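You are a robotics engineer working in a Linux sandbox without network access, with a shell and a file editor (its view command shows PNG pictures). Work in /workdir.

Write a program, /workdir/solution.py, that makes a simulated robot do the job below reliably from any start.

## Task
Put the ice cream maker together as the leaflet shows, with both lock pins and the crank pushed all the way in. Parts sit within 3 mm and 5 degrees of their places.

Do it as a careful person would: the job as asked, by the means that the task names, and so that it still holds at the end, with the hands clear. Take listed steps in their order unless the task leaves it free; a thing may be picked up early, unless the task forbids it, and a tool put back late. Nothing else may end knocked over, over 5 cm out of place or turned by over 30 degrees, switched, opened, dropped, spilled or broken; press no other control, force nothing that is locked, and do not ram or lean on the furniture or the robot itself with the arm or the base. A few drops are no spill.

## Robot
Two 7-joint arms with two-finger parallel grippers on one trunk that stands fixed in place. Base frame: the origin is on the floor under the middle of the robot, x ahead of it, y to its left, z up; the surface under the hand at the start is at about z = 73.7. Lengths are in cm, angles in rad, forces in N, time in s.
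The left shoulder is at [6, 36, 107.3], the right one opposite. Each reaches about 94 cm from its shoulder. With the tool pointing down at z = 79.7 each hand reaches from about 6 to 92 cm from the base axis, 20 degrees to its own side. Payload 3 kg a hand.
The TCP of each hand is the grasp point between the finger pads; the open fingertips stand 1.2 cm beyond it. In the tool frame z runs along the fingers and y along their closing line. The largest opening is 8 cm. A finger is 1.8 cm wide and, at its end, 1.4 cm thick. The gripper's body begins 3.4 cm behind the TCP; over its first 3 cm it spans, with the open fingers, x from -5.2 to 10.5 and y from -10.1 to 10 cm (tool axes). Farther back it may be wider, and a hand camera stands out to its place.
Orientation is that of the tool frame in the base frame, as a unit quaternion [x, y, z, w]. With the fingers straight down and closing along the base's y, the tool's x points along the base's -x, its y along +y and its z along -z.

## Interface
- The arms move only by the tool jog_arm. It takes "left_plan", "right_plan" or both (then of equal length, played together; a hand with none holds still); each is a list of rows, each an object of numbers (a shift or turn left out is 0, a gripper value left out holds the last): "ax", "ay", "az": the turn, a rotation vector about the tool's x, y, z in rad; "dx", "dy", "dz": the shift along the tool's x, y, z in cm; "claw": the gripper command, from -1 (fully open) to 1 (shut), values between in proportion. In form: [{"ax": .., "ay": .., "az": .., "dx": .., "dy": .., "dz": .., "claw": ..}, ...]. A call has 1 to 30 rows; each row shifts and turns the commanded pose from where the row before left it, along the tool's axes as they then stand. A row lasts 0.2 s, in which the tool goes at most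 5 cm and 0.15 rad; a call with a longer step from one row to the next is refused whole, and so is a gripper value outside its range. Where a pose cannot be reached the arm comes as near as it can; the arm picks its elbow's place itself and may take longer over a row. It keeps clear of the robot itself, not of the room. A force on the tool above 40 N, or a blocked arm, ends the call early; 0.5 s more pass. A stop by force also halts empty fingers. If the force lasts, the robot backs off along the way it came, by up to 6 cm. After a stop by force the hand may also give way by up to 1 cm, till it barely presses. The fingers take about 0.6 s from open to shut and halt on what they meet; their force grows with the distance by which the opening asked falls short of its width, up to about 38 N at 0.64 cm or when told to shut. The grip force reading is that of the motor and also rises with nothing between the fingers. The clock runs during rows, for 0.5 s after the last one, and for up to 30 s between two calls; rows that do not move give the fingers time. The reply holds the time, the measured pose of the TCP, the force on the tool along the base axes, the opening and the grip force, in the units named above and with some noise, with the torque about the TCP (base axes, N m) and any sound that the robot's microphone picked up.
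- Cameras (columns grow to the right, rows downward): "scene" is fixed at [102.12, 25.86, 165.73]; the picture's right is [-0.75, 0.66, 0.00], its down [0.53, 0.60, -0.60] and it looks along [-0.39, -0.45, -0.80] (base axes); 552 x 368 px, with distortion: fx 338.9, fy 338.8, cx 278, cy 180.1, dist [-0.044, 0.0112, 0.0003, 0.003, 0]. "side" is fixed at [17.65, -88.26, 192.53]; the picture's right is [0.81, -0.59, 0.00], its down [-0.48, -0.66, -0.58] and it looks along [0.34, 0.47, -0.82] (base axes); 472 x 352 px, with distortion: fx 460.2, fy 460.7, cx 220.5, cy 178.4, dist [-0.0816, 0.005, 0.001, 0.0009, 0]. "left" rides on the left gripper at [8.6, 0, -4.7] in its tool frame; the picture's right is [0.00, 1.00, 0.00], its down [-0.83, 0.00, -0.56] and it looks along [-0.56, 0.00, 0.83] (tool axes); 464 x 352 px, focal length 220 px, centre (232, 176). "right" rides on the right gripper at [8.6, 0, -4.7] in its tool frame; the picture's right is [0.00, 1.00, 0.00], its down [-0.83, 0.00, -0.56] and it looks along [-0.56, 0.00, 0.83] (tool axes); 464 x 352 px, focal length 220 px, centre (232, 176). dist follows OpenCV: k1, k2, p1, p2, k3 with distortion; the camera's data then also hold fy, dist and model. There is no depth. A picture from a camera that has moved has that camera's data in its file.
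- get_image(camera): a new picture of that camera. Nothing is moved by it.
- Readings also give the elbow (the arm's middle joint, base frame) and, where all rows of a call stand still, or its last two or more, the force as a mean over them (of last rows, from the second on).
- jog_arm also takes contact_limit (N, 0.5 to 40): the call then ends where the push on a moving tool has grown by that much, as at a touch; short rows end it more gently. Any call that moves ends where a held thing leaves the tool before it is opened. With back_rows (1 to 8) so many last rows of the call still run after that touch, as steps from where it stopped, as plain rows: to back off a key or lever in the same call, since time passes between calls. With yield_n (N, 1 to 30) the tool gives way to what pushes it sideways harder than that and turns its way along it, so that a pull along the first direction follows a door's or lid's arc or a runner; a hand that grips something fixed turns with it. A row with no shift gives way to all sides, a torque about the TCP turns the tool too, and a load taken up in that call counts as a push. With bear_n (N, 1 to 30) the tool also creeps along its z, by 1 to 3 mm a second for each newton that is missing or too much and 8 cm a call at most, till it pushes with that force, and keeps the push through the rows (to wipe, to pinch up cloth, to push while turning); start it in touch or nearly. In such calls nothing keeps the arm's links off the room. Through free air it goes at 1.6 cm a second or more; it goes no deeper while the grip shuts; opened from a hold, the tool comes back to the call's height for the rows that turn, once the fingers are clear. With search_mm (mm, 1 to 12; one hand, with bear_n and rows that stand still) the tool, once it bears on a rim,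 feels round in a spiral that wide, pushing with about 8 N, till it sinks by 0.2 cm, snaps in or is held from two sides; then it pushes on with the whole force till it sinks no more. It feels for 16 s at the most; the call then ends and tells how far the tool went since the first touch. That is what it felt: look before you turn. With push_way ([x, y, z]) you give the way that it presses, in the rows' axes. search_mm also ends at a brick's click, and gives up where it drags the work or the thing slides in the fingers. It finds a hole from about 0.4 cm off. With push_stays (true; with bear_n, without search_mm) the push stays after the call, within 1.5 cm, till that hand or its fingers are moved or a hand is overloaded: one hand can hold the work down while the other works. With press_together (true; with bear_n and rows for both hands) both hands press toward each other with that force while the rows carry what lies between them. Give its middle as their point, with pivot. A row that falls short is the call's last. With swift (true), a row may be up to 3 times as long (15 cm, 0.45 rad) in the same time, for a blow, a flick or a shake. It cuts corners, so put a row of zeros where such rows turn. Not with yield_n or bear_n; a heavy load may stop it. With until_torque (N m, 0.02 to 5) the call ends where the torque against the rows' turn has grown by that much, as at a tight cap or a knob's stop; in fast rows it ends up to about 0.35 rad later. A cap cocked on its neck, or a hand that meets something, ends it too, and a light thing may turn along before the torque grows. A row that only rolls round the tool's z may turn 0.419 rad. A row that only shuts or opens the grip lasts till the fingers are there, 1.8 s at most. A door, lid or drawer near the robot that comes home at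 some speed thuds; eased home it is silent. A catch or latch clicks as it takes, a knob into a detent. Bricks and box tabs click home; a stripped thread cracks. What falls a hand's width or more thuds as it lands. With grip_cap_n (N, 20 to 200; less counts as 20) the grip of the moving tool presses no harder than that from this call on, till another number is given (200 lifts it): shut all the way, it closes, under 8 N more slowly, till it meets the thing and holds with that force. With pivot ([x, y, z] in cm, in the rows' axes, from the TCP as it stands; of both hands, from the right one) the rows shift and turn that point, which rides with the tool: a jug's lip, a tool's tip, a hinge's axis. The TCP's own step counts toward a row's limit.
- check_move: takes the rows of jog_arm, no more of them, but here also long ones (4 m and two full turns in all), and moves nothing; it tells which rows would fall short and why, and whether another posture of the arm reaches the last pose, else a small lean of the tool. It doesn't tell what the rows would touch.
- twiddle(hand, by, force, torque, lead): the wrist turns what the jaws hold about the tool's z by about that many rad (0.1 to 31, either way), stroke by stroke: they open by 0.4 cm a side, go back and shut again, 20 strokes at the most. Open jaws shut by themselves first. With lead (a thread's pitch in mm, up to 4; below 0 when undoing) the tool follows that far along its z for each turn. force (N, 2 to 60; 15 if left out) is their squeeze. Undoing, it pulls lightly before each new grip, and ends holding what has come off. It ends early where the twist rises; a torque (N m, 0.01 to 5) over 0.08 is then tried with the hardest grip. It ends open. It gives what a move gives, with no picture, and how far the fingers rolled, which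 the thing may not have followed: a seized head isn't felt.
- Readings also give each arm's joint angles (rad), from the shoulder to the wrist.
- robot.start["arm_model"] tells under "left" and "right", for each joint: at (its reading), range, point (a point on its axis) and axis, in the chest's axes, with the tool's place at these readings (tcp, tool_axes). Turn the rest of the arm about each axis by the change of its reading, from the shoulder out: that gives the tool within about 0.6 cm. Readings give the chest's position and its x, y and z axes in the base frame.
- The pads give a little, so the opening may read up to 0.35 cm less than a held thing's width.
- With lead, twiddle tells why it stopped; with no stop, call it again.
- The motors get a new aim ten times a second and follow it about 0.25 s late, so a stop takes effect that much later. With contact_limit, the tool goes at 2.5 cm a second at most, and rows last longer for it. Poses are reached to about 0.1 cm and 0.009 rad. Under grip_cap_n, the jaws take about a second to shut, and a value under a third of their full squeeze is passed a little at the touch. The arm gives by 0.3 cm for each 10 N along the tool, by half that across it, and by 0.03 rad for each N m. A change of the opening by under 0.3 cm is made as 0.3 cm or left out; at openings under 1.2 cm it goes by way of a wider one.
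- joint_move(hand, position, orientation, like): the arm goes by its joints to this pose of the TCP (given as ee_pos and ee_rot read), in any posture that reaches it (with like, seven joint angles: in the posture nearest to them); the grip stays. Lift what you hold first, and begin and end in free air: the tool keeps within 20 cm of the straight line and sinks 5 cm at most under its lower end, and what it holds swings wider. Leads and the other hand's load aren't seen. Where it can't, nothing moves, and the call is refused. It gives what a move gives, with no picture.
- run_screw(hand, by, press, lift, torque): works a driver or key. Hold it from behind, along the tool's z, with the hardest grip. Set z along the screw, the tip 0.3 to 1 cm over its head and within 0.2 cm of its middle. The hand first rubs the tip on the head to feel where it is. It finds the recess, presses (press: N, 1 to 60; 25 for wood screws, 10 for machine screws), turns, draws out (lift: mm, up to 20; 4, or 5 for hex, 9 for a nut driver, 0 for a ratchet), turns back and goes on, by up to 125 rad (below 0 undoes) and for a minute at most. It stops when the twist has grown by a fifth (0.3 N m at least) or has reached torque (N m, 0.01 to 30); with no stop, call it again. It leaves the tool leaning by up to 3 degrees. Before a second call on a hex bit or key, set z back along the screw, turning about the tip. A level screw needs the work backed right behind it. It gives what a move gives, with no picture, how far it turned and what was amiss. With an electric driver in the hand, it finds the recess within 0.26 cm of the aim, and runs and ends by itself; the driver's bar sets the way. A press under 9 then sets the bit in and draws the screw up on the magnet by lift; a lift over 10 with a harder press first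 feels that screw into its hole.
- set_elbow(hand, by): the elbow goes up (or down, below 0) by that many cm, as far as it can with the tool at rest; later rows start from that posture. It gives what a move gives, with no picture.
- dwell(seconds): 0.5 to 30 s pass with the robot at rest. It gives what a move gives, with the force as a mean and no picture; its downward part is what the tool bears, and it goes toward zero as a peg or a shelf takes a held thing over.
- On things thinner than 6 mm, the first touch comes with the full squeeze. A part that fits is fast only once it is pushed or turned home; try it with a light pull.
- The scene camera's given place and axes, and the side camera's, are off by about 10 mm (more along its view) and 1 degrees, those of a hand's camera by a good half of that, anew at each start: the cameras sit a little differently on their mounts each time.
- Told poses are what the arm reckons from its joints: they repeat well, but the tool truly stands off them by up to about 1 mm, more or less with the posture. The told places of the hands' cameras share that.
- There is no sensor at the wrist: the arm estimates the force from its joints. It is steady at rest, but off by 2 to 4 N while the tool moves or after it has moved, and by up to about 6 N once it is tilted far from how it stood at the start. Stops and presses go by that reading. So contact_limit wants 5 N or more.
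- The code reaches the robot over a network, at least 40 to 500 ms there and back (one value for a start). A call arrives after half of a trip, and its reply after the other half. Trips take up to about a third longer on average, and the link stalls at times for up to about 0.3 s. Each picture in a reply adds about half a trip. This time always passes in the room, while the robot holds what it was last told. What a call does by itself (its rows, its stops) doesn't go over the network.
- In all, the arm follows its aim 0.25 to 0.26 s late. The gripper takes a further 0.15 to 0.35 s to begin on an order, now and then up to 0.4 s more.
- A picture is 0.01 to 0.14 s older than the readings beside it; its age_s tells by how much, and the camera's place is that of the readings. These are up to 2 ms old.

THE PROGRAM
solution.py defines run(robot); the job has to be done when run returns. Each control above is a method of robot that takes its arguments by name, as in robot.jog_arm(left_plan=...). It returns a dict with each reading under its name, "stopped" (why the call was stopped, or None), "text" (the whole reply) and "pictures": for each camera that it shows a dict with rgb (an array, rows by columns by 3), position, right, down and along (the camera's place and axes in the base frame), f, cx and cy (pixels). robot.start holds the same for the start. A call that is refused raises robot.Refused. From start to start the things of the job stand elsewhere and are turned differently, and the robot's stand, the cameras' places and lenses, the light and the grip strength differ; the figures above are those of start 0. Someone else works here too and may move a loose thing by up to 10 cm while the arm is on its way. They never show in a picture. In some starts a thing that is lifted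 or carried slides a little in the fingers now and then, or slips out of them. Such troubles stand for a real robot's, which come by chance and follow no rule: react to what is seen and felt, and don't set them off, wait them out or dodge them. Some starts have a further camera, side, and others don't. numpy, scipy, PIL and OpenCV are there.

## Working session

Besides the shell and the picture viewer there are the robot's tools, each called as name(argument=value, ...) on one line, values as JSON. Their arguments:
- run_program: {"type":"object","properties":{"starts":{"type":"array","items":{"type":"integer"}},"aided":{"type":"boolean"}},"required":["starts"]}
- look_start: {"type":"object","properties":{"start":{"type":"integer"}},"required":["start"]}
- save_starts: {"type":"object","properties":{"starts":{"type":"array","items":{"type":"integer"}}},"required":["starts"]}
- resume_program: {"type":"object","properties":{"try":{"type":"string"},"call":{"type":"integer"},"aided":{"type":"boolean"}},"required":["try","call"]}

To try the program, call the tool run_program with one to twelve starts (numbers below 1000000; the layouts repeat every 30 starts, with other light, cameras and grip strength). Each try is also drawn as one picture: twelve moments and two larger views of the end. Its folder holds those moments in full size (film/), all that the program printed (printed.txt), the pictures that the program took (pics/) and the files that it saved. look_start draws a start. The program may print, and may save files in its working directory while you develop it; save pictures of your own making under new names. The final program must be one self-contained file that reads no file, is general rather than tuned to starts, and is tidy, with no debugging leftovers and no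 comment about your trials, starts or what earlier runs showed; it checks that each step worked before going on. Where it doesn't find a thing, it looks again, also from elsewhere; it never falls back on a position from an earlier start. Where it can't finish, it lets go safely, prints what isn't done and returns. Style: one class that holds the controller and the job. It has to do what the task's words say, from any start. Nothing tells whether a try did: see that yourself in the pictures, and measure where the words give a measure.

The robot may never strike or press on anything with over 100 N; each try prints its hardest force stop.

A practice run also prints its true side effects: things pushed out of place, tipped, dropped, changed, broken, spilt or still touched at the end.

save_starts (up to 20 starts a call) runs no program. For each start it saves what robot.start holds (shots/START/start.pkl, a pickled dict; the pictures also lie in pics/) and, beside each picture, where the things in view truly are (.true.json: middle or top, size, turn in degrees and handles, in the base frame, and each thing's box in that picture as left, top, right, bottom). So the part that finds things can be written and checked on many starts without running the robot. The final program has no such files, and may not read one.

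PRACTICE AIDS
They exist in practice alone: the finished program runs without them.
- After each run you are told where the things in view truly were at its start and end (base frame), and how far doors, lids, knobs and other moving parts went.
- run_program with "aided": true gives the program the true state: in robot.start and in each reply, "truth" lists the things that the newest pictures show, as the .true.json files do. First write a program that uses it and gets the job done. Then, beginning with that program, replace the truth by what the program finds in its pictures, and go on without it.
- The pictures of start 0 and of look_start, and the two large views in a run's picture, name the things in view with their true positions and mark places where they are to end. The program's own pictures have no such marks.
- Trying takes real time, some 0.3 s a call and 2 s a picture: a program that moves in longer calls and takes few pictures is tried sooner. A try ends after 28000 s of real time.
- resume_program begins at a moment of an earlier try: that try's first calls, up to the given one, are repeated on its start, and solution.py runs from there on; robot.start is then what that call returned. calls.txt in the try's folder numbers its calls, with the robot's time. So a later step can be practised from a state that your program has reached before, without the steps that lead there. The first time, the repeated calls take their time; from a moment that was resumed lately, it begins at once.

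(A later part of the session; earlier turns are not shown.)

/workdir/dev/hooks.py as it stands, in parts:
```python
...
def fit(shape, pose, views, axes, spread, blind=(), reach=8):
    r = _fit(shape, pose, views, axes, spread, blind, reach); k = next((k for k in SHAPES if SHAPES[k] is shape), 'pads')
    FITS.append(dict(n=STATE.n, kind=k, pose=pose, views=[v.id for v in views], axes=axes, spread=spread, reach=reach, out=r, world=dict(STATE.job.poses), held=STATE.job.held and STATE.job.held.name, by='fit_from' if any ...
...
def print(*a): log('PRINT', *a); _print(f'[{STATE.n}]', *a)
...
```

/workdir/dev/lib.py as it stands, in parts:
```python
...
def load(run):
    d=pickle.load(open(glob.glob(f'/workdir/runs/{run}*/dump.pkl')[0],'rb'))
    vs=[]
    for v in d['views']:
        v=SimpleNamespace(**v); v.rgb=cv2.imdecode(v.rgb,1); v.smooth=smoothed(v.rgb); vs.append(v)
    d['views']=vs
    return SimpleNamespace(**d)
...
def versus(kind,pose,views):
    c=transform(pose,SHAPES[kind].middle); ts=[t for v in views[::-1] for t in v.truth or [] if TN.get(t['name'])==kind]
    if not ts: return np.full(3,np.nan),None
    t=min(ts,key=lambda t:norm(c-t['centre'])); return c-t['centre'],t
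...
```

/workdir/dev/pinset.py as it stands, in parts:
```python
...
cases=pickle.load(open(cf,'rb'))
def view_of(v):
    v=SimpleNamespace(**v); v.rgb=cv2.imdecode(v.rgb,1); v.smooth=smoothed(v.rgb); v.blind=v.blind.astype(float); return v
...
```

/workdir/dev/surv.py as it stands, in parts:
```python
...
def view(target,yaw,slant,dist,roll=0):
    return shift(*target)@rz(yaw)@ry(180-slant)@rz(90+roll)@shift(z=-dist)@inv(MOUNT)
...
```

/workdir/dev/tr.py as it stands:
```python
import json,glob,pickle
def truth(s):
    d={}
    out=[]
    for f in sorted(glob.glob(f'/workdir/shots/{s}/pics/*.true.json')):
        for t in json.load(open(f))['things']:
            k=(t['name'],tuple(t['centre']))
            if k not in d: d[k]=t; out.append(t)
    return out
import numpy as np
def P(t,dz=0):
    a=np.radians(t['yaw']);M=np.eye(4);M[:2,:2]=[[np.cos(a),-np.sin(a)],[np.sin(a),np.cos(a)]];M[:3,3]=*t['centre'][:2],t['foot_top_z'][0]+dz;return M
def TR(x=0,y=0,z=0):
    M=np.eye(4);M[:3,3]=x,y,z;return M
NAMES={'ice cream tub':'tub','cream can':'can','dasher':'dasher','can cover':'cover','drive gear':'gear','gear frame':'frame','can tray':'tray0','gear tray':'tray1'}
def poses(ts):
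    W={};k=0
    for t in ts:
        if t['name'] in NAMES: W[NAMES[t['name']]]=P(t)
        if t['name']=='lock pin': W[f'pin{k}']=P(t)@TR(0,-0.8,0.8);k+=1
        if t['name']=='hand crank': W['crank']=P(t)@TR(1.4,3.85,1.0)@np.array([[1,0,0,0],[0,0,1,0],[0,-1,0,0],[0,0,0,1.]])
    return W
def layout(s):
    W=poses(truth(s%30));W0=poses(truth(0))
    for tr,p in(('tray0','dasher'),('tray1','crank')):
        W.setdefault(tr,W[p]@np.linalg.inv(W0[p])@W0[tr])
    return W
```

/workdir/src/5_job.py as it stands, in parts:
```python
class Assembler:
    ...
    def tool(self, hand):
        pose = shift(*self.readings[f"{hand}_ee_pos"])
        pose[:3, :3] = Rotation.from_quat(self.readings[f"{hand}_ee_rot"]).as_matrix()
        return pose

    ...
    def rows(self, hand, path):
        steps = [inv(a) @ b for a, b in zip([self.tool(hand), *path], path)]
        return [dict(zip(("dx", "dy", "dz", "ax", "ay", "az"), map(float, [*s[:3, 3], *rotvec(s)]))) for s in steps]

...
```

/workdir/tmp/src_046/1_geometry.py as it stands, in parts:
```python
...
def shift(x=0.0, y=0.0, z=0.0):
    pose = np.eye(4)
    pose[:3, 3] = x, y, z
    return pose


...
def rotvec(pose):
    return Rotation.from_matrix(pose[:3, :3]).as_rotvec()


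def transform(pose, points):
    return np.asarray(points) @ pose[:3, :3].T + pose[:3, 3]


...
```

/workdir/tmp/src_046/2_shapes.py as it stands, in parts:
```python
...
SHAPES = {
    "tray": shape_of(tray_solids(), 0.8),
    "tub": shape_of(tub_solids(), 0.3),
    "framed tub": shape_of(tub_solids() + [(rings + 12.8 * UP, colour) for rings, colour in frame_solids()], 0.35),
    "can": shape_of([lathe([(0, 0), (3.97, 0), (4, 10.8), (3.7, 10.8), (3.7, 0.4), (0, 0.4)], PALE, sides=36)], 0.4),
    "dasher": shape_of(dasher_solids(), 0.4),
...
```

```bash
cd /workdir && cat src/3_vision.py; cat dev/hooks.py
```

```text
# ---------------------------------------------------------------- seeing

MOUNT = shift(8.6, 0, -4.7) @ ry(-34.28) @ rz(90)
# By colour: how far its edges are where they seem, and how surely it shows (metal mirrors the room).
EDGE_WEIGHT = np.array([0.3, 1, 1, 1, 1, 0.3, 0])
TINT_WEIGHT = np.array([0, 0.9, 0.9, 0.35, 0.3, 0, 0])


def smoothed(rgb):
    """A picture with its grain evened out and, if the lens is soft, its edges steepened."""
    fine, coarse = (cv2.GaussianBlur(rgb.astype(np.float32), (0, 0), sigma) for sigma in (0.6, 1.5))
    steep, gentle = (np.hypot(*np.gradient(cv2.cvtColor(image, cv2.COLOR_RGB2GRAY))) for image in (fine, coarse))
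    edges = gentle >= np.percentile(gentle, 99)
    sharpness = steep[edges].sum() / (gentle[edges].sum() + 1)
    return (fine + 1.5 * float(ramp(sharpness, 1.58, 1.36)) * (fine - coarse)).clip(0)


def make_view(picture, tool, opening, correction):
    """A hand camera's picture with its pose, the tool's pose and the fingers that stand in it."""
    told = shift(*picture["position"])
    told[:3, :3] = Rotation.from_matrix(np.array([picture[k] for k in ("right", "down", "along")]).T).as_matrix()
    rgb = np.ascontiguousarray(picture["rgb"], np.uint8)
    return SimpleNamespace(
        rgb=rgb, smooth=smoothed(rgb), told=told, tool=tool,
        pose=told @ correction, f=picture["f"], centre=np.array([picture["cx"], picture["cy"]]) - 0.5,
        blind=np.concatenate([transform(tool @ rz(a) @ shift(y=opening / 2), FINGER.triangles) for a in (0, 180)]))


def shrunk(view, factor):
    if factor <= 1:
        return view
    rgb = cv2.resize(view.rgb, None, fx=1 / factor, fy=1 / factor, interpolation=cv2.INTER_AREA)
    return SimpleNamespace(**dict(vars(view), rgb=rgb, smooth=smoothed(rgb), f=view.f / factor,
                                  centre=(view.centre + 0.5) / factor - 0.5))


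def project(view, points):
    local = transform(inv(view.pose), points)
    return local[..., :2] / np.maximum(local[..., 2:], 0.01) * view.f + view.centre


def in_picture(view, pixels, margin=3):
    return ((pixels > margin) & (pixels < np.array(view.rgb.shape[1::-1]) - 1 - margin)).all(-1)


def sample(image, pixels, mode=cv2.INTER_LINEAR):
    return cv2.remap(image, pixels.astype(np.float32), None, mode, borderMode=cv2.BORDER_REPLICATE)


def open_mask(view):
    """1 where the picture shows the room rather than the fingers."""
    mask = np.ones(view.rgb.shape[:2], np.uint8)
    for corners in project(view, view.blind):
        cv2.fillConvexPoly(mask, np.round(corners).astype(np.int32), 0)
    return cv2.erode(mask, np.ones((7, 7), np.uint8), borderValue=0)


def tints(rgb):
    """How much each pixel looks like each of the colours, from 0 to 1."""
    r, g, b = np.moveaxis(rgb, -1, 0)
    green = ramp((g - r) / (g + r + 20), -0.01, 0.1)
    red = ramp((r - 2 * g + b) / (r + 30), 0.14, 0.3)
    pale = ramp((r - b) / (r + b + 10), 0.26, 0.12) * ramp(g, 25, 60) * (1 - green)
    brass = ramp((g - b) / (g + b + 20), 0.2, 0.36) * (1 - green) * (1 - red)
    return np.stack([0 * r, green, red, pale, brass, pale, 0 * r], -1)


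def first_hits(triangles, points):
    """For rays from the origin to points: the point's distance over that of the first triangle met, and which."""
    a, b, c = np.moveaxis(triangles, 1, 0)
    volume = (a * np.cross(b, c)).sum(1)
    front = np.flatnonzero(volume < -1e-7)
    shares = [points.astype(np.float32) @ (np.cross(p[front], q[front]) / volume[front, None]).astype(np.float32).T
              for p, q in ((b, c), (c, a), (a, b))]
    nearness = sum(shares) * (np.minimum.reduce(shares) > -1e-5)
    return nearness.max(1), front[nearness.argmax(1)]


def visible_marks(shape, pose, eye, blind):
    """The marks that an eye sees of a shape, with the colours on their two sides and their weights."""
    points = transform(pose, shape.points) - eye
    facing = np.einsum("nkj,nj->nk", shape.normals @ pose[:3, :3].T, points) < 0
    outline = facing[:, 0] != facing[:, 1]
    kept = np.flatnonzero(outline | (shape.crease & facing[:, 0]))
    triangles = np.concatenate([transform(pose, shape.triangles), blind]) - eye
    colours = np.concatenate([shape.colours, np.full(len(blind), FOREIGN)])
    distance = norm(points, axis=1)
    kept = kept[(first_hits(triangles, points[kept])[0] - 1) * distance[kept] < 0.05]
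    tangents = shape.tangents[kept] @ pose[:3, :3].T
    across = np.cross(unit(points[kept]), tangents)
    sides = []
    for sign in (-1, 1):
        nearness, which = first_hits(triangles, points[kept] + sign * unit(across) * distance[kept, None] / 220)
        sides.append(np.where(nearness > 0, colours[which], PLAIN))
    weights = shape.lengths[kept] * norm(across, axis=1) * EDGE_WEIGHT[np.array(sides)].max(0)
    weights *= np.where(sides[0] != sides[1], 1, np.where(outline[kept], 0.7, 0.4))
    return points[kept] + eye, tangents, np.transpose(sides), weights


def measure_edges(shape, pose, view, blind, offsets):
    """For each mark seen: its place, its pixels per cm of motion, its weight and the edge strength across it."""
    blind = np.concatenate([view.blind, *blind])
    points, tangents, sides, weights = visible_marks(shape, pose, view.pose[:3, 3], blind)
    seen = in_picture(view, project(view, points)) & (weights > 0)
    if not seen.any():
        return None
    points, tangents, sides, weights = points[seen], tangents[seen], sides[seen], weights[seen]
    pixels = project(view, points)
    along = unit(project(view, points + 0.01 * tangents) - pixels)
    across = along[:, ::-1] * [-1, 1]
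    gains = np.stack([((project(view, points + step) - pixels) * across).sum(1) * 100 for step in np.eye(3) / 100], 1)
    line = pixels[:, None] + offsets[:, None] * across[:, None]

    def band(aside, ahead):
        return sample(view.smooth, line + (aside * across + ahead * along)[:, None], cv2.INTER_CUBIC).clip(0)

    a, b, c, d = band(-0.7, -0.9), band(-0.7, 0.9), band(0.7, -0.9), band(0.7, 0.9)
    step, slant = norm(c + d - a - b, axis=2) / 2.8, norm(b + d - a - c, axis=2) / 3.6
    trust = step ** 2 / (step ** 2 + (3 * slant) ** 2 + (2.5 + 0.015 * norm(a + d, axis=2)) ** 2)
    before, after = tints(band(-1.5, 0)), tints(band(1.5, 0))
    rows = np.arange(len(points))
    for colour, inside, outside in ((sides[:, 0], before, after), (sides[:, 1], after, before)):
        bounded = (sides[:, 0] != sides[:, 1]) & (sides.max(1) != FOREIGN)
        likeness = ramp(inside[rows, :, colour] - 0.6 * outside[rows, :, colour] * bounded[:, None], 0, 0.6)
        trust *= 1 - TINT_WEIGHT[colour, None] * (1 - likeness)
    return points, gains, weights * np.minimum(norm(gains, axis=1), 12), step, trust


def fit(shape, pose, views, axes, spread, blind=(), reach=8):
    """Moves a shape till its edges lie on those in the views.

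    spread tells how far it may be off along and (in degrees) about the given axes, reach how many pixels.
    Gives the pose and the share of its edges that the views confirm.
    """
    spread = np.r_[spread[:3], np.radians(spread[3:])] + 1e-6
    local, x, share = inv(axes) @ pose, np.zeros(6), 0.0
    dice = np.random.default_rng(0)
    for width in (reach, (reach + 3) / 2, 3, 2.5):
        offsets = np.arange(-width, width + 0.1, 0.5)
        found = [edges for edges in (measure_edges(shape, pose, view, blind, offsets) for view in views) if edges]
        if not found:
            return pose, 0.0
        points, gains, weights, step, trust = map(np.concatenate, zip(*found))
        gains = gains @ axes[:3, :3]
        slope = np.c_[gains, np.cross(transform(inv(axes), points) - x[:3], gains)] * spread
        left, mid, right = step[:, :-2], step[:, 1:-1], step[:, 2:]
        peaks = trust[:, 1:-1] * ((mid > left) & (mid >= right))
        places = offsets[1:-1] + 0.25 * ((right - left) / np.maximum(2 * mid - left - right, 1e-6)).clip(-1, 1)
        prior, change = x / spread, np.zeros(6)
        if width > 3:
            table = np.pad(gaussian_filter1d(peaks, 1.8, axis=1, mode="constant"), ((0, 0), (1, 1))) * 4.5
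            stiffness = slope.T @ (slope * weights[:, None]) / weights.sum()
            for pixels in (width / 2, width / 3, width / 5, 0.7):
                trials = dice.multivariate_normal(change, inv(np.eye(6) + 2 * stiffness / pixels ** 2), 250)
                trials[0] = change
                cells = np.round((slope @ trials.T + width) * 2).astype(int).clip(0, len(offsets) - 1)
                merit = weights @ np.take_along_axis(table, cells, 1) / weights.sum()
                change = trials[np.argmax(merit - 0.004 * ((prior + trials) ** 2).sum(1))]
        for blur in (1.0, 1.0, 0.8, 0.8, 0.6, 0.6, 0.5, 0.5, 0.5):
            misses = places - (slope @ change)[:, None]
            belief = peaks * np.exp(-0.5 * (misses / blur) ** 2)
            belief *= (weights / (belief.sum(1) + 0.25))[:, None]
            change = np.linalg.solve(slope.T @ (slope * belief.sum(1)[:, None]) + 6 * np.eye(6),
                                     slope.T @ (belief * places).sum(1) - 6 * prior)
        share = weights @ (peaks * np.exp(-0.5 * misses ** 2)).max(1) / (weights.sum() + 10)
        x += change * spread
        pose = axes @ shift(*x[:3]) @ turn(x[3:]) @ local
    return pose, share


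def plan_layer(views, masks, grid, height):
    """The views laid on a level grid at a height: mean edge strength in eight directions, then mean tints."""
    total, count = 0, np.float32(0.5)
    directions = np.float32(arc(1, np.arange(8) * 45))
    for view, mask in zip(views, masks):
        pixels = project(view, grid + height * UP)
        seen = sample(mask, pixels).astype(np.float32)[..., None]
        image = sample(view.smooth, pixels)
        dx, dy = (cv2.Sobel(np.log(image + 30), -1, *order) / 8 for order in ((0, 1), (1, 0)))
        edge = np.stack([(dx * dx - dy * dy).sum(2), 2 * (dx * dy).sum(2)], 2)
        edge /= norm(edge, axis=2, keepdims=True) + 0.06 ** 2
        total += seen * np.concatenate([cv2.GaussianBlur(edge, (0, 0), 0.6) @ directions.T, tints(image)], 2)
        count = count + seen
    return np.ascontiguousarray(np.moveaxis(total / count, 2, 0))


def search(shape, rest, period, views, low, high, count):
    """Likely poses of a shape that lies as in the pose rest, turned any way, between two corners of the table."""
    cell = max(0.25, shape.radius / 40)
    rest = shift(*-transform(rest, shape.middle)[:2]) @ rest
    overhead = rest[2, 3] * UP + [0.01, 0.02, 80]
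    points, tangents, sides, weights = visible_marks(shape, rest, overhead, np.zeros((0, 3, 3)))
    chosen = np.searchsorted(np.cumsum(weights) / weights.sum(), (np.arange(120) + 0.5) / 120)
    border = int(shape.radius / cell) + 4
    xs, ys = (np.arange(a - border * cell, b + border * cell, cell) for a, b in zip(low, high))
    grid = np.stack([*np.meshgrid(xs, ys, indexing="ij"), np.zeros((len(xs), len(ys)))], 2)
    masks = [open_mask(view) for view in views]
    heights = np.round(points[:, 2] * 2) / 2

    def window(layer, point):
        i, j = np.round(point[:2] / cell).astype(int) + border
        return layer[i:i + len(xs) - 2 * border, j:j + len(ys) - 2 * border]

    yaws = np.arange(0, period or 1, min(12, np.degrees(1.5 * cell / shape.radius)))
    scores = np.zeros((len(yaws), len(xs) - 2 * border, len(ys) - 2 * border), np.float32)
    for height in set(heights[chosen]):
        layer, level = plan_layer(views, masks, grid, height), chosen[heights[chosen] == height]
        for score, yaw in zip(scores, yaws):
            normals = transform(rz(yaw - 90), unit(tangents[level] * [1, 1, 0]))
            for spot, normal, (before, after) in zip(transform(rz(yaw), points[level]), normals, sides[level]):
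                score += window(layer[round(heading(normal) / 22.5) % 8], spot)
                for colour, other, aside in ((before, after, -0.3 * normal), (after, before, 0.3 * normal)):
                    if colour != PLAIN:
                        score += 0.5 * window(layer[8 + colour], spot + aside)
                        if other != colour:
                            score -= 0.3 * window(layer[8 + colour], spot - 2 * aside)
    best = scores.max(0)
    tops = sorted(zip(*np.nonzero(best == maximum_filter(best, 7))), key=lambda top: -best[top])[:count]
    return [shift(xs[i + border], ys[j + border]) @ rz(yaws[scores[:, i, j].argmax()]) @ rest for i, j in tops]


def label_evidence(view, tub):
    """Above 0 where a view shows the bright label on the tub's -y side, below 0 where it shows bare wood there."""
    wood, label = (3.3, 8.8), (4.8, 6, 7.2)
    spots = np.array([[(x, y, z) for x, y in arc(6.8 + 0.078 * z, range(-114, -65, 4))] for z in wood + label])
    facing = (unit(transform(inv(tub), view.pose[:3, 3]) - spots[3]) * unit(spots[3] * [1, 1, 0])).sum(1)
    pixels = project(view, transform(tub, spots))
    brightness = np.log(sample(view.smooth, pixels)[..., 1:].sum(2) + 20)
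    contrast = brightness[2:].mean(0) - brightness[:2].mean(0)
    return sample(open_mask(view), pixels).min(0) * ramp(facing, 0.2, 0.5) @ (2 * ramp(contrast, 0.1, 0.45) - 1)


def match_features(views):
    """Rows of two views' numbers and the directions, each in its camera, of a spot that both show."""
    sift, found, rows = cv2.SIFT_create(contrastThreshold=0.01, enable_precise_upscale=True), [], []
    for view in views:
        mask = cv2.erode(open_mask(view), np.ones((31, 31), np.uint8))
        keys, codes = sift.detectAndCompute(cv2.cvtColor(view.rgb, cv2.COLOR_RGB2GRAY), mask)
        small = np.array([key.size < 8 for key in keys])
        rays = np.array([[*(key.pt - view.centre) / view.f, 1] for key in keys])
        found.append((rays[small], np.sqrt(codes / codes.sum(1, keepdims=True))[small]))
    for i, j in combinations(range(len(views)), 2):
        rows += [[i, j, *found[i][0][best.queryIdx], *found[j][0][best.trainIdx]]
                 for best, second in cv2.BFMatcher().knnMatch(found[i][1], found[j][1], k=2)
                 if best.distance < 0.7 * second.distance]
    return np.array(rows)


def find_tcp(views, mount):
    """Where the camera has the point midway between the wide open pads."""
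    views = [SimpleNamespace(**dict(vars(view), pose=mount, blind=view.blind[:0])) for view in views]
    fits = [fit(PADS, shift(z=z), views, SAME, (0.3, 0.3, 0.3, 0, 0, 0)) for z in np.arange(-1.2, 1.3, 0.6)]
    return transform(inv(mount), max(fits, key=lambda result: result[1])[0][:3, 3])


def calibrate(views):
    """How the camera truly sits against its told pose, and the spots of the room that showed this."""
    told, matches = np.array([view.told for view in views]), match_features(views)

    def rays(correction, rows):
        one, two = (told @ correction)[rows[:, :2].astype(int).T]
        return (one[:, :3, 3], two[:, :3, 3] - one[:, :3, 3],
                unit(np.einsum("nij,nj->ni", one[:, :3, :3], rows[:, 2:5])),
                unit(np.einsum("nij,nj->ni", two[:, :3, :3], rows[:, 5:8])))

    def misses(correction, rows):
        _, base, a, b = rays(correction, rows)
        across_a, across_b = np.cross(base, a), np.cross(base, b)
        return views[0].f * (a * across_b).sum(1) / np.hypot(norm(across_a, axis=1), norm(across_b, axis=1))

    def solve(model, x):
        for gate, scale in ((20, 3), (5, 1), (2, 0.5)):
            rows = matches[abs(misses(model(x), matches)) < gate]
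            x = least_squares(lambda y: misses(model(y), rows), x, loss="cauchy", f_scale=scale, x_scale="jac").x
        return model(x)

    mount = np.mean([inv(view.tool) @ view.told for view in views], axis=0)
    tcp = find_tcp(views, mount @ solve(lambda x: shift(*x[:3]) @ turn(x[3:]), np.zeros(6)))
    correction = solve(lambda x: shift(*inv(mount)[:3, 3]) @ turn(x) @ shift(*-tcp), np.zeros(3))
    origin, base, a, b = rays(correction, matches[abs(misses(correction, matches)) < 0.6])
    across = np.cross(a, b)
    depth = (np.cross(base, b) * across).sum(1) / (across ** 2).sum(1)
    return correction, (origin + a * depth[:, None])[(norm(across, axis=1) > 0.15) & (depth > 10)]


# ================= development logging (not part of the final program)
import pickle, time, traceback, sys
np.set_printoptions(suppress=True, precision=2, linewidth=220)
LOG = []; VIEWS = []; FITS = []; STATE = SimpleNamespace(truth=None, n=0, job=None, last={})
TN = {'ice cream tub': 'tub', 'cream can': 'can', 'dasher': 'dasher', 'can cover': 'cover', 'drive gear': 'gear', 'gear frame': 'frame', 'can tray': 'tray', 'gear tray': 'tray', 'lock pin': 'pin', 'hand crank': 'crank'}
def log(*a): LOG.append(f'[{STATE.n}] ' + ' '.join(map(str, a)))
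class Spy:
    def __init__(s, r): s.r = r; s.start = r.start; s.Refused = r.Refused
    def __getattr__(s, k):
        def f(**kw):
            o = getattr(s.r, k)(**kw); STATE.n += 1
            STATE.truth = o.get('truth') or STATE.truth
            extra = [l[:260] for l in o['text'].split('\n') if not l.startswith(('left_', 'right_', 'clock', 'chest', 'left joints allow', 'right joints allow', 'every row', 'stops so far'))]
            if k == 'jog_arm':
                h = 'left' if 'left_plan' in kw else 'right'; rows = kw[h + '_plan']
                who = '>'.join(f.name for f in traceback.extract_stack()[-7:-1] if f.name not in ('play', 'w', 'run', 'install', 'attempt'))
                log('   .', h[0], who, len(rows), 't', o['clock'], np.array(o[h + '_ee_pos']), 'F', np.array(o[h + '_wrist_force']).round(), 'w', o[h + '_grip_width'], o[h + '_grip_force'], 'j', round(o[h + '_joint angles'][2], 1),
                    {a: b for a, b in kw.items() if 'plan' not in a} or '', f"Fo {np.round(o[OTHER[h] + '_wrist_force'])} {o[OTHER[h] + '_ee_pos']}" if 'push' in who and 'aim' not in who and '>brace' not in who else '', ('!! ' + ' | '.join(extra)) if extra else '')
            elif k == 'joint_move': log('UNWIND', kw['hand'], STATE.job.readings[kw['hand'] + '_joint angles'], o[kw['hand'] + '_joint angles'], extra)
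            elif k != 'get_image' and extra: log('   .', k, extra)
            return o
        return f
_mv = make_view
def make_view(*a):
    v = _mv(*a); v.id = len(VIEWS); v.truth = STATE.truth; v.name = str(STATE.n); VIEWS.append(v)
    if STATE.job.poses.get('pin 2') is not None:
        for o in VIEWS[:-14]: pack(o)
    return v
def pack(v):
    if v.smooth is not None: v.smooth = None; v.blind = v.blind.astype('f4'); v.rgb = cv2.imencode('.png', v.rgb)[1]
def versus(kind, pose, truth):
    kind = kind.split()[-1]; c = transform(pose, SHAPES[kind].middle); ts = [t for t in truth or [] if TN.get(t['name']) == kind]
    if not ts: return f'at {c}'
    t = min(ts, key=lambda t: norm(c - t['centre']))
    return f"err {c - t['centre']} yaw {wrap(heading(pose[:, 0]) - t['yaw']):.1f} tilt {between(pose[:3, 2], UP):.1f}/{t['tilt']}"
_fit = fit
def fit(shape, pose, views, axes, spread, blind=(), reach=8):
    r = _fit(shape, pose, views, axes, spread, blind, reach); k = next((k for k in SHAPES if SHAPES[k] is shape), 'pads')
    FITS.append(dict(n=STATE.n, kind=k, pose=pose, views=[v.id for v in views], axes=axes, spread=spread, reach=reach, out=r, world=dict(STATE.job.poses), held=STATE.job.held and STATE.job.held.name, by='fit_from' if any(f.name == 'see_held' for f in traceback.extract_stack()) else 'refit')); return r
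def hook(name, after=None, before=None):
    f = getattr(Assembler, name)
    def w(s, *a, **kw):
        n = len(FITS)
        if before: log(before(s, *a))
        r = f(s, *a, **kw)
        if after: log(after(s, r, FITS[n:], *a))
        return r
    setattr(Assembler, name, w)
def fits_line(fs):
    if not fs: return 'no candidates'
    b = max(fs, key=lambda f: f['out'][1])
    return f"{b['kind']} n={len(fs)} v={len(b['views'])} share {b['out'][1]:.2f} moved {norm((b['out'][0] - b['pose'])[:3, 3]):.2f} " + versus(b['kind'], b['out'][0], sum([VIEWS[i].truth or [] for i in b['views'][::-1]], []))
hook('refit', lambda s, r, fs, *a: f"  refit {'ok' if r else 'FAIL'} " + fits_line(fs) + (f' short {s.short_by(s.held.name):.2f}' if s.held else ''))
hook('see_held', lambda s, r, fs, *a: '  held ' + fits_line(fs) + f' inhand {s.held.pose[:3, 3]} short {s.short_by(s.held.name):.2f} askew {between((s.tool(s.held.hand) @ s.held.pose)[:3, :3] @ STEPS[s.held.name].way, s.way_in(s.held.name)):.0f}')
def grip_line(s, n, h, r): return f'{h} {r.pose[:3, 3]} lean {np.degrees(s.posture(h, s.poses[n] @ r.pose)[0]).round()} roll {s.posture(h, s.poses[n] @ r.pose)[2]:.0f} strain {s.strain(h, s.poses[n] @ r.pose):.1f}'
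hook('choose_grip', lambda s, r, fs, n: f'  grip {n} ' + ('None' if r is None else grip_line(s, n, *r)))
hook('slide_tub', before=lambda s, g: f'SLIDE {s.poses["tub"][:2, 3]} {heading(s.poses["tub"][:, 0]):.0f} -> {g[:2, 3]} {heading(g[:, 0]):.0f} {s.station_costs(g[None])[0].round(1)}')
hook('hand_over', lambda s, r, fs: f'HANDOVER {r}', lambda s: 'HANDOVER')
hook('set_down', before=lambda s: 'SETDOWN')
SNAPS = {}
def snap(s): SNAPS[STATE.n] = pickle.dumps({k: v for k, v in vars(s).items() if k not in ('robot', 'readings') and not callable(v)} | {'readings': {k: v for k, v in s.readings.items() if k != 'pictures'}})
hook('attempt', before=lambda s, n: snap(s) or f'ATTEMPT {n} t={s.readings["clock"]}')
hook('choose_seat', before=lambda s: snap(s) or '  SEAT')
hook('release', before=lambda s, *a: f'  release short {s.short_by(s.held.name):.2f}')
hook('inspect', lambda s, r, fs, n, h: f'INSPECT {n} {r} {np.array(s.seat_error(n))} {(inv(STEPS[n].seat) @ inv(s.poses["tub"]) @ s.poses[n])[:3, 3]}')
_print = print
def print(*a): log('PRINT', *a); _print(f'[{STATE.n}]', *a)
def verdict(robot):
    ts = robot.get_image(camera='scene').get('truth')
    if not ts: return
    tub = next(t for t in ts if t['name'] == 'ice cream tub'); T = inv(shift(*tub['centre']) @ rz(tub['yaw']))
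    _print('END ' + '; '.join(f"{TN[t['name']][:3]} {transform(T, t['centre']).round(1)} {t['tilt']}" for t in ts if TN.get(t['name'], 'tub') not in ('tub', 'tray')).replace('  ', ' ').replace('[ ', '['))
def begin(robot): return Assembler(robot)
def work(job): job.run()
def run(robot):
    job = STATE.job = begin(Spy(robot)); t = time.process_time()
    try: work(job); verdict(robot)
    except Exception: log(traceback.format_exc()); _print(traceback.format_exc()[-100:])
    finally:
        _print('cpu', round(time.process_time() - t), 'pics', len(VIEWS), 'done', len(job.done), 'MB', __import__('resource').getrusage(0).ru_maxrss // 1024)
        open('log.txt', 'w').write('\n'.join(LOG) + '\n')
        for v in VIEWS: pack(v)
        pickle.dump(dict(views=[vars(v) for v in VIEWS], fits=FITS, clutter=job.clutter, table=job.table, snaps=SNAPS), open('dump.pkl', 'wb'))
```

```bash
cd /workdir && cat dev/lib.py | head -60; cat > dev/pinz.py <<'EOF'
from pinset import *
import sys
def see(view,pose0):
    shape=SHAPES['pin']
    def merit(result): return result[1]/(1+1.6*norm(rotvec(inv(view.tool@pose0)@result[0])))
    def best_fit(starts):
        return max([fit(shape,view.tool@s,[view],view.tool,(0.2,0.1,0.25,1.5,3,2)) for s in starts],key=merit)
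    pose,share=best_fit([pose0])
    rival=best_fit([shift(x,0,z)@pose0 for x,z in product((-0.3,0,0.3),(-0.2,0.2,0.5))])
    if rival[1]>1.1*share: pose,share=max((pose,share),rival,key=merit)
    return inv(view.tool)@pose,share
out=[]
k=int(sys.argv[1])
for r,h,vs in cases[k::2]:
    p=h; rows=[]
    for v in vs:
        if v['probed']: break
        v=view_of(v)
        p,s=see(v,p); q,sq=see(v,h)
        e0=versus('pin',v.tool@h,[v])[0]@v.tool[:3,:3]; e1=versus('pin',v.tool@p,[v])[0]@v.tool[:3,:3]; e2=versus('pin',v.tool@q,[v])[0]@v.tool[:3,:3]
        rows.append(dict(n=v.name,p=p,s=s,q=q,sq=sq,e0=e0,e1=e1,e2=e2))
    out.append((r,h,rows))
pickle.dump(out,open(f'/workdir/tmp/pinz{k}.pkl','wb'))
EOF
cd dev; (OMP_NUM_THREADS=1 python3 pinz.py 0 & OMP_NUM_THREADS=1 python3 pinz.py 1; wait); ls -la ../tmp/pinz*
```

```text
import sys,glob,json,pickle,time,os
sys.path.insert(0,'/workdir/dev')
for _f in sorted(glob.glob('/workdir/src/[0-9]_*.py')): exec(compile(open(_f).read(),_f,'exec'))
import tr
np.set_printoptions(suppress=True,precision=2,linewidth=200)
def loadpic(f):
    c=json.load(open(f.replace('.png','.json'))); c['rgb']=cv2.imread(f)[:,:,::-1].copy(); return c
def runviews(run,h,skip0=False,n=99):
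    fs=[f for f in sorted(glob.glob(f'/workdir/runs/{run}/pics/*{h}.png')) if not(skip0 and '/000_' in f)][:n]
    vs=[make_view(loadpic(f),8.0) for f in fs]
    cf=f'/workdir/tmp/cal2_{run}_{h}.pkl'
    if not os.path.exists(cf): pickle.dump(calibrate(vs),open(cf,'wb'))
    C,cloud=pickle.load(open(cf,'rb'))
    for v,f in zip(vs,fs): v.pose=v.told@C; v.name=os.path.basename(f)[:-4]
    return vs,cloud
def overlay(view,items,size=460,margin=12,blind=(),dots=True,gamma=1.3):
    P=[visible_marks(SHAPES[k],p,view.pose[:3,3],np.concatenate([view.blind,*blind]))[0] for k,p in items]
    uv=[project(view,p) for p in P]; a=np.concatenate(uv); a=a[in_picture(view,a,0)]
    if not len(a): return np.zeros((size,size,3),'u1')
    c=(a.min(0)+a.max(0))/2; w=(a.max(0)-a.min(0)).max()+2*margin; s=size/w
    A=np.array([[s,0,size/2-s*c[0]],[0,s,size/2-s*c[1]]])
    im=cv2.warpAffine(np.ascontiguousarray(view.rgb[:,:,::-1]),A,(size,size),flags=cv2.INTER_CUBIC)
    im=(255*(im/255)**(1/gamma)).astype('u1')
    if dots:
        for u,col in zip(uv,[(255,255,0),(255,0,255),(0,255,255)]*9):
            for p in u@A[:,:2].T+A[:,2]:
                if abs(p).max()<5000: cv2.circle(im,tuple(np.round(p*16).astype(int)),12,col,-1,cv2.LINE_AA,4)
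    cv2.putText(im,getattr(view,'name',''),(3,14),0,0.45,(0,255,255),1)
    return im
def sheet(ims,cols,out='/workdir/tmp/a.png'):
    ims=list(ims)
    while len(ims)%cols: ims.append(ims[0]*0)
    cv2.imwrite(out,np.vstack([np.hstack(ims[i:i+cols]) for i in range(0,len(ims),cols)]))
def kind(n): return n.rstrip('01')
def err(A,B):
    return np.r_[A[:3,3]-B[:3,3],np.degrees(rotvec(A@inv(B)))]
def closest(vs,k,p,n,maxd=45):
    m=transform(p,SHAPES[k].middle)
    ok=[v for v in vs if in_picture(v,project(v,transform(p,SHAPES[k].cloud))).mean()>0.9 and project(v,m)[1]<260 and norm(v.pose[:3,3]-m)<maxd]
    ok=sorted(ok,key=lambda v:norm(v.pose[:3,3]-m)); out=[]
    for v in ok:
        if all(norm(v.pose[:3,3]-o.pose[:3,3])>3 for o in out): out.append(v)
    return out[:n]
def logtruth(run):
    return tr.poses(list({(t['name'],tuple(t['centre'])):t for l in pickle.load(open(f'/workdir/runs/{run}/log.pkl','rb')) for t in l['truth']}.values()))
def load(run):
    d=pickle.load(open(glob.glob(f'/workdir/runs/{run}*/dump.pkl')[0],'rb'))
    vs=[]
    for v in d['views']:
        v=SimpleNamespace(**v); v.rgb=cv2.imdecode(v.rgb,1); v.smooth=smoothed(v.rgb); vs.append(v)
    d['views']=vs
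    return SimpleNamespace(**d)
def view_at(d,n): return next(v for v in d.views if int(v.name)>=n)
TN = {'ice cream tub': 'tub', 'cream can': 'can', 'dasher': 'dasher', 'can cover': 'cover', 'drive gear': 'gear', 'gear frame': 'frame', 'can tray': 'tray', 'gear tray': 'tray', 'lock pin': 'pin', 'hand crank': 'crank'}
def versus(kind,pose,views):
    c=transform(pose,SHAPES[kind].middle); ts=[t for v in views[::-1] for t in v.truth or [] if TN.get(t['name'])==kind]
    if not ts: return np.full(3,np.nan),None
    t=min(ts,key=lambda t:norm(c-t['centre'])); return c-t['centre'],t
def screens_of(f):
    if f['by']=='fit_from': return []
-rw-r--r-- 1 agent agent 190395 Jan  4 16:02 ../tmp/pinz0.pkl
-rw-r--r-- 1 agent agent 191499 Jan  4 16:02 ../tmp/pinz1.pkl
```

```bash
cd /workdir/dev && cat > pinz2.py <<'EOF'
from lib import *
out=sum([pickle.load(open(f'/workdir/tmp/pinz{k}.pkl','rb')) for k in (0,1)],[])
m=SHAPES['pin'].middle
R=[]
for r,h,rows in out:
    if not rows: continue
    d=[norm(transform(x['p'],m)-transform(h,m)) for x in rows]
    R.append((max(d),r,h,rows,d))
R.sort(key=lambda x:-x[0])
for md,r,h,rows,d in R[:28]:
    print(r,rows[0]['n'],'est',np.array(d),'share',np.array([x['s'] for x in rows]),'true',np.array([norm(x['e0']) for x in rows]),'err',np.array([norm(x['e1']) for x in rows]))
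print(np.percentile([x[0] for x in R],[10,50,75,90,95]))
print('lowest shares')
for md,r,h,rows,d in sorted(R,key=lambda x:x[3][0]['s'])[:10]:
    print(r,rows[0]['n'],'est',np.array(d),'share',np.array([x['s'] for x in rows]),'true',np.array([norm(x['e0']) for x in rows]),'err',np.array([norm(x['e1']) for x in rows]))
print('largest errs')
for md,r,h,rows,d in sorted(R,key=lambda x:-np.nan_to_num(norm(x[3][-1]['e1'])*(norm(x[3][-1]['e1'])<3)))[:12]:
    print(r,rows[0]['n'],'est',np.array(d),'share',np.array([x['s'] for x in rows]),'true',rows[-1]['e0'],'err',rows[-1]['e1'],rows[-1]['e2'])
EOF
python3 pinz2.py
```

```text
065_start423 347 est [0.48 0.76 1.09 1.63] share [0.33 0.27 0.33 0.38] true [1.   0.93 0.94 0.93] err [0.55 0.49 0.78 1.23]
065_start425 331 est [0.63 0.74 1.25 1.24] share [0.32 0.3  0.4  0.32] true [0.04 0.13 0.09 0.06] err [0.66 0.72 1.28 1.19]
040_start277 286 est [0.41 0.61 0.63 0.89] share [0.27 0.29 0.3  0.48] true [0.84 0.9  0.78 0.81] err [0.47 0.35 0.17 0.11]
042_start310 303 est [0.32 0.32 0.62 0.38] share [0.32 0.27 0.21 0.24] true [0.81 0.79 0.77 0.85] err [0.51 0.48 0.46 0.75]
043_start353 352 est [0.11 0.38 0.43 0.39] share [0.37 0.36 0.5  0.48] true [0.1  0.29 0.3  0.33] err [0.05 0.15 0.14 0.06]
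046_start392 314 est [0.39 0.32 0.33 0.26] share [0.26 0.32 0.36 0.35] true [0.24 0.16 0.21 0.23] err [0.18 0.19 0.14 0.05]
042_start350 394 est [0.38 0.31 0.28 0.25] share [0.49 0.43 0.41 0.31] true [0.3  0.24 0.21 0.29] err [0.2  0.1  0.17 0.05]
046_start398 380 est [0.2  0.37 0.31 0.34] share [0.47 0.38 0.38 0.43] true [0.37 0.37 0.41 0.4 ] err [0.19 0.06 0.1  0.06]
041_start315 256 est [0.08 0.08 0.35 0.31] share [0.38 0.49 0.35 0.43] true [0.15 0.16 0.21 0.14] err [0.13 0.15 0.19 0.19]
044_start363 323 est [0.13 0.2  0.34 0.33] share [0.26 0.41 0.4  0.41] true [0.14 0.27 0.39 0.34] err [0.07 0.13 0.08 0.13]
034_start259 340 est [0.33 0.29 0.27 0.24] share [0.26 0.29 0.4  0.4 ] true [0.14 0.15 0.18 0.15] err [0.2  0.18 0.09 0.1 ]
043_start357 310 est [0.1  0.19 0.32 0.28] share [0.32 0.37 0.49 0.41] true [0.11 0.15 0.3  0.19] err [0.13 0.11 0.03 0.1 ]
045_start379 296 est [0.27 0.23 0.24 0.2 ] share [0.34 0.37 0.44 0.51] true [0.18 0.09 0.12 0.15] err [0.1  0.14 0.14 0.13]
044_start368 293 est [0.12 0.27 0.16 0.25] share [0.35 0.4  0.49 0.47] true [0.12 0.18 0.1  0.23] err [0.13 0.1  0.11 0.02]
044_start360 335 est [0.2  0.23 0.24 0.26] share [0.41 0.37 0.42 0.35] true [0.36 0.3  0.33 0.33] err [0.17 0.08 0.09 0.08]
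065_start420 314 est [0.09 0.17 0.26 0.22] share [0.41 0.28 0.43 0.35] true [0.23 0.23 0.22 0.24] err [0.17 0.11 0.12 0.06]
044_start362 319 est [0.25 0.22 0.26 0.24] share [0.25 0.31 0.39 0.37] true [0.17 0.24 0.24 0.21] err [0.09 0.03 0.05 0.06]
044_start360 283 est [0.1  0.14 0.21 0.24] share [0.41 0.48 0.34 0.43] true [0.2  0.3  0.24 0.29] err [0.17 0.17 0.06 0.07]
045_start374 286 est [0.12 0.2  0.23 0.18] share [0.38 0.39 0.44 0.42] true [0.12 0.18 0.22 0.17] err [0.04 0.06 0.03 0.03]
039_start271 278 est [0.14 0.22 0.13 0.09] share [0.4  0.5  0.43 0.41] true [0.16 0.14 0.11 0.08] err [0.17 0.26 0.14 0.05]
040_start273 398 est [0.05 0.2  0.19 0.22] share [0.42 0.49 0.4  0.47] true [0.05 0.17 0.17 0.15] err [0.03 0.07 0.07 0.09]
039_start265 297 est [0.21 0.22 0.19 0.18] share [0.33 0.38 0.41 0.4 ] true [0.13 0.12 0.17 0.14] err [0.09 0.13 0.11 0.09]
046_start383 289 est [0.09 0.19 0.19 0.21] share [0.39 0.46 0.45 0.48] true [0.08 0.16 0.18 0.14] err [0.1  0.07 0.05 0.07]
039_start271 327 est [0.12 0.18 0.2  0.14] share [0.39 0.4  0.38 0.38] true [0.21 0.25 0.22 0.2 ] err [0.13 0.16 0.11 0.12]
040_start273 469 est [0.08 0.2  0.19 0.17] share [0.31 0.43 0.52 0.43] true [0.09 0.18 0.17 0.12] err [0.06 0.04 0.06 0.06]
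065_start427 296 est [0.07 0.08 0.17 0.2 ] share [0.32 0.29 0.35 0.36] true [0.11 0.15 0.15 0.22] err [0.17 0.08 0.05 0.12]
065_start420 263 est [0.11 0.19 0.14 0.1 ] share [0.41 0.48 0.39 0.43] true [0.09 0.15 0.05 0.09] err [0.06 0.07 0.13 0.05]
043_start352 344 est [0.09 0.12 0.13 0.19] share [0.32 0.41 0.44 0.43] true [0.1  0.05 0.14 0.16] err [0.05 0.08 0.12 0.11]
[0.08 0.11 0.16 0.26 0.35]
lowest shares
034_start257 307 est [0.07 0.12 0.1  0.1 ] share [0.22 0.37 0.38 0.37] true [0.21 0.12 0.08 0.13] err [0.17 0.06 0.02 0.06]
044_start362 319 est [0.25 0.22 0.26 0.24] share [0.25 0.31 0.39 0.37] true [0.17 0.24 0.24 0.21] err [0.09 0.03 0.05 0.06]
065_start422 293 est [0.07 0.08 0.12 0.12] share [0.25 0.32 0.35 0.34] true [0.12 0.11 0.13 0.11] err [0.1  0.07 0.14 0.04]
034_start259 340 est [0.33 0.29 0.27 0.24] share [0.26 0.29 0.4  0.4 ] true [0.14 0.15 0.18 0.15] err [0.2  0.18 0.09 0.1 ]
044_start363 323 est [0.13 0.2  0.34 0.33] share [0.26 0.41 0.4  0.41] true [0.14 0.27 0.39 0.34] err [0.07 0.13 0.08 0.13]
046_start392 314 est [0.39 0.32 0.33 0.26] share [0.26 0.32 0.36 0.35] true [0.24 0.16 0.21 0.23] err [0.18 0.19 0.14 0.05]
043_start355 265 est [0.07 0.12 0.11 0.08] share [0.26 0.37 0.31 0.39] true [0.11 0.1  0.05 0.05] err [0.05 0.07 0.07 0.05]
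044_start366 287 est [0.06 0.13 0.08 0.15] share [0.27 0.33 0.37 0.43] true [0.22 0.17 0.2  0.21] err [0.17 0.07 0.13 0.08]
040_start272 313 est [0.03 0.07 0.1  0.15] share [0.27 0.49 0.41 0.44] true [0.11 0.07 0.16 0.16] err [0.1  0.03 0.07 0.04]
040_start277 286 est [0.41 0.61 0.63 0.89] share [0.27 0.29 0.3  0.48] true [0.84 0.9  0.78 0.81] err [0.47 0.35 0.17 0.11]
largest errs
065_start423 347 est [0.48 0.76 1.09 1.63] share [0.33 0.27 0.33 0.38] true [-0.2   0.11 -0.9 ] err [-1.15  0.09  0.42] [ 0.17  0.06 -0.58]
065_start425 331 est [0.63 0.74 1.25 1.24] share [0.32 0.3  0.4  0.32] true [ 0.03 -0.02 -0.05] err [-0.96  0.12  0.69] [ 0.03  0.04 -0.02]
042_start310 303 est [0.32 0.32 0.62 0.38] share [0.32 0.27 0.21 0.24] true [-0.2  -0.04 -0.82] err [ 0.16  0.04 -0.73] [-0.08  0.03 -0.59]
039_start264 360 est [0.04 0.08 0.08 0.02] share [0.32 0.45 0.44 0.41] true [-0.1  -0.19  0.04] err [-0.09 -0.18  0.04] [-0.08 -0.17  0.02]
041_start315 256 est [0.08 0.08 0.35 0.31] share [0.38 0.49 0.35 0.43] true [-0.07  0.05  0.11] err [ 0.17  0.01 -0.09] [-0.04  0.03 -0.02]
044_start364 337 est [0.1  0.12 0.09 0.16] share [0.33 0.4  0.47 0.41] true [-0.04  0.05  0.01] err [-0.08  0.11 -0.14] [-0.06  0.11 -0.14]
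045_start375 315 est [0.08 0.08 0.19 0.12] share [0.3  0.45 0.43 0.44] true [ 0.01 -0.01  0.07] err [-0.06  0.05  0.14] [-0.01  0.06  0.12]
043_start356 317 est [0.03 0.07 0.05 0.1 ] share [0.36 0.42 0.42 0.35] true [-0.13  0.1   0.06] err [-0.08  0.13 -0.03] [-0.11  0.14 -0.01]
046_start405 323 est [0.01 0.02 0.04 0.1 ] share [0.32 0.46 0.42 0.43] true [0.   0.03 0.18] err [ 0.08 -0.    0.13] [0.05 0.01 0.12]
039_start268 257 est [0.08 0.1  0.11 0.1 ] share [0.36 0.43 0.4  0.37] true [ 0.03  0.04 -0.07] err [ 0.03 -0.01 -0.15] [ 0.02 -0.02 -0.14]
040_start270 302 est [0.06 0.08 0.16 0.16] share [0.42 0.43 0.42 0.41] true [0.01 0.08 0.01] err [ 0.13  0.   -0.08] [ 0.04 -0.   -0.04]
044_start367 240 est [0.11 0.09 0.07 0.05] share [0.37 0.41 0.38 0.42] true [-0.08  0.02 -0.12] err [-0.12 -0.   -0.08] [-0.11 -0.   -0.11]
```

```bash
cd /workdir/dev && cat > pinz3.py <<'EOF'
from lib import *
out=sum([pickle.load(open(f'/workdir/tmp/pinz{k}.pkl','rb')) for k in (0,1)],[])
m=SHAPES['pin'].middle
R=[]
for r,h,rows in out:
    if not rows: continue
    d=[norm(transform(x['q'],m)-transform(h,m)) for x in rows]
    R.append((max(d),r,h,rows,d))
R.sort(key=lambda x:-x[0])
for md,r,h,rows,d in R[:16]:
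    print(r,rows[0]['n'],'est',np.array(d),'share',np.array([x['sq'] for x in rows]),'true',np.array([norm(x['e0']) for x in rows]),'err',np.array([norm(x['e2']) for x in rows]))
print('lowest best shares')
for md,r,h,rows,d in sorted(R,key=lambda x:max(y['sq'] for y in x[3]))[:10]:
    print(r,rows[0]['n'],'est',np.array(d),'share',np.array([x['sq'] for x in rows]),'true',np.array([norm(x['e0']) for x in rows]),'err',np.array([norm(x['e2']) for x in rows]))
for k in ('e0','e1','e2'):
    e=np.array([norm(x[3][-1][k]) for x in R]); e=e[e<3]; print(k,np.percentile(e,[50,75,90,95,98]))
EOF
python3 pinz3.py; cd ..; grep -n "held\|PRINT\|SETDOWN\|ATTEMPT" runs/065_start425/log.txt | awk -F'[][]' '$2>=325 && $2<=400' | cut -c1-200
```

```text
040_start277 286 est [0.41 0.55 0.87 0.98] share [0.27 0.27 0.25 0.37] true [0.84 0.9  0.78 0.81] err [0.47 0.51 0.32 0.4 ]
065_start423 347 est [0.48 0.82 0.49 0.49] share [0.33 0.26 0.32 0.28] true [1.   0.93 0.94 0.93] err [0.55 0.5  0.57 0.61]
042_start310 303 est [0.32 0.31 0.75 0.28] share [0.32 0.26 0.22 0.23] true [0.81 0.79 0.77 0.85] err [0.51 0.49 0.39 0.59]
065_start425 331 est [0.63 0.11 0.11 0.06] share [0.32 0.28 0.32 0.36] true [0.04 0.13 0.09 0.06] err [0.66 0.04 0.05 0.05]
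043_start353 352 est [0.11 0.55 0.33 0.23] share [0.37 0.32 0.43 0.45] true [0.1  0.29 0.3  0.33] err [0.05 0.37 0.07 0.12]
046_start398 380 est [0.2  0.46 0.07 0.27] share [0.47 0.38 0.29 0.39] true [0.37 0.37 0.41 0.4 ] err [0.19 0.16 0.38 0.13]
046_start392 314 est [0.39 0.07 0.27 0.09] share [0.26 0.32 0.35 0.35] true [0.24 0.16 0.21 0.23] err [0.18 0.1  0.09 0.14]
042_start350 394 est [0.38 0.14 0.15 0.12] share [0.49 0.42 0.41 0.29] true [0.3  0.24 0.21 0.29] err [0.2  0.14 0.16 0.18]
034_start259 340 est [0.33 0.07 0.11 0.08] share [0.26 0.29 0.39 0.4 ] true [0.14 0.15 0.18 0.15] err [0.2  0.12 0.09 0.09]
044_start363 323 est [0.13 0.18 0.29 0.27] share [0.26 0.41 0.31 0.36] true [0.14 0.27 0.39 0.34] err [0.07 0.11 0.13 0.14]
045_start379 296 est [0.27 0.13 0.16 0.13] share [0.34 0.37 0.44 0.5 ] true [0.18 0.09 0.12 0.15] err [0.1  0.07 0.07 0.13]
043_start357 310 est [0.1  0.17 0.27 0.18] share [0.32 0.36 0.45 0.35] true [0.11 0.15 0.3  0.19] err [0.13 0.08 0.03 0.01]
044_start368 293 est [0.12 0.26 0.14 0.21] share [0.35 0.4  0.48 0.44] true [0.12 0.18 0.1  0.23] err [0.13 0.09 0.1  0.02]
042_start320 370 est [0.13 0.1  0.25 0.05] share [0.37 0.42 0.43 0.32] true [0.09 0.01 0.14 0.07] err [0.11 0.1  0.32 0.05]
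044_start362 319 est [0.25 0.05 0.18 0.12] share [0.25 0.31 0.35 0.35] true [0.17 0.24 0.24 0.21] err [0.09 0.22 0.13 0.11]
065_start420 314 est [0.09 0.1  0.21 0.16] share [0.41 0.25 0.38 0.31] true [0.23 0.23 0.22 0.24] err [0.17 0.13 0.14 0.12]
lowest best shares
065_start427 296 est [0.07 0.11 0.12 0.14] share [0.32 0.26 0.31 0.32] true [0.11 0.15 0.15 0.22] err [0.17 0.13 0.04 0.15]
042_start310 303 est [0.32 0.31 0.75 0.28] share [0.32 0.26 0.22 0.23] true [0.81 0.79 0.77 0.85] err [0.51 0.49 0.39 0.59]
065_start422 293 est [0.07 0.07 0.1  0.1 ] share [0.25 0.32 0.32 0.33] true [0.12 0.11 0.13 0.11] err [0.1  0.07 0.13 0.05]
065_start423 347 est [0.48 0.82 0.49 0.49] share [0.33 0.26 0.32 0.28] true [1.   0.93 0.94 0.93] err [0.55 0.5  0.57 0.61]
046_start392 314 est [0.39 0.07 0.27 0.09] share [0.26 0.32 0.35 0.35] true [0.24 0.16 0.21 0.23] err [0.18 0.1  0.09 0.14]
044_start362 319 est [0.25 0.05 0.18 0.12] share [0.25 0.31 0.35 0.35] true [0.17 0.24 0.24 0.21] err [0.09 0.22 0.13 0.11]
065_start425 331 est [0.63 0.11 0.11 0.06] share [0.32 0.28 0.32 0.36] true [0.04 0.13 0.09 0.06] err [0.66 0.04 0.05 0.05]
044_start366 239 est [0.13 0.06 0.06 0.09] share [0.3  0.33 0.36 0.34] true [0.17 0.06 0.08 0.13] err [0.06 0.06 0.12 0.04]
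045_start379 247 est [0.04 0.05 0.07 0.09] share [0.33 0.36 0.33 0.29] true [0.05 0.04 0.06 0.07] err [0.09 0.09 0.05 0.05]
045_start376 265 est [0.11 0.11 0.1  0.08] share [0.33 0.36 0.34 0.32] true [0.17 0.15 0.15 0.05] err [0.11 0.05 0.08 0.07]
e0 [0.11 0.15 0.21 0.29 0.39]
e1 [0.08 0.1  0.14 0.15 0.2 ]
e2 [0.08 0.11 0.14 0.16 0.19]
342:[331]   held pin n=10 v=1 share 0.32 moved 0.18 err [ 0.61  0.14 -0.22] yaw 1.5 tilt 0.8/0 inhand [-1.63  0.    1.59] short 9.25 askew 34
354:[344]   held pin n=10 v=1 share 0.32 moved 0.21 err [ 0.8   0.81 -0.28] yaw 1.6 tilt 0.7/0 inhand [-1.67  0.12  1.68] short 4.54 askew 1
356:[346]   held pin n=10 v=1 share 0.40 moved 0.32 err [ 0.87  0.88 -0.3 ] yaw 1.7 tilt 1.1/1 inhand [-2.16  0.12  1.93] short 4.03 askew 1
359:[348]   held pin n=10 v=1 share 0.33 moved 0.11 err [ 1.06  1.   -0.35] yaw 1.4 tilt 0.1/1 inhand [-2.17  0.07  1.9 ] short 4.03 askew 0
363:[352]   held pin n=10 v=1 share 0.31 moved 0.33 err [ 0.7   0.71 -0.16] yaw 0.9 tilt 1.0/3 inhand [-2.15  0.06  1.86] short 1.17 askew 0
379:[365] ATTEMPT crank t=668.0
395:[382]   held crank n=33 v=1 share 0.41 moved 0.30 err [ 0.01  0.08 -0.03] yaw 1.1 tilt 91.3/1 inhand [-1.47  0.38  1.49] short 23.80 askew 34
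406:[394]   held crank n=9 v=1 share 0.44 moved 0.08 err [ 0.03  0.11 -0.08] yaw 0.5 tilt 91.2/2 inhand [-1.45  0.4   1.57] short 11.81 askew 1
408:[396]   held crank n=9 v=1 share 0.45 moved 0.01 err [-0.03  0.16 -0.08] yaw 0.4 tilt 89.9/1 inhand [-1.44  0.4   1.56] short 3.83 askew 0
411:[398]   held crank n=9 v=1 share 0.46 moved 0.01 err [ 0.07  0.16 -0.05] yaw 0.3 tilt 90.2/1 inhand [-1.43  0.41  1.56] short 7.09 askew 1
```

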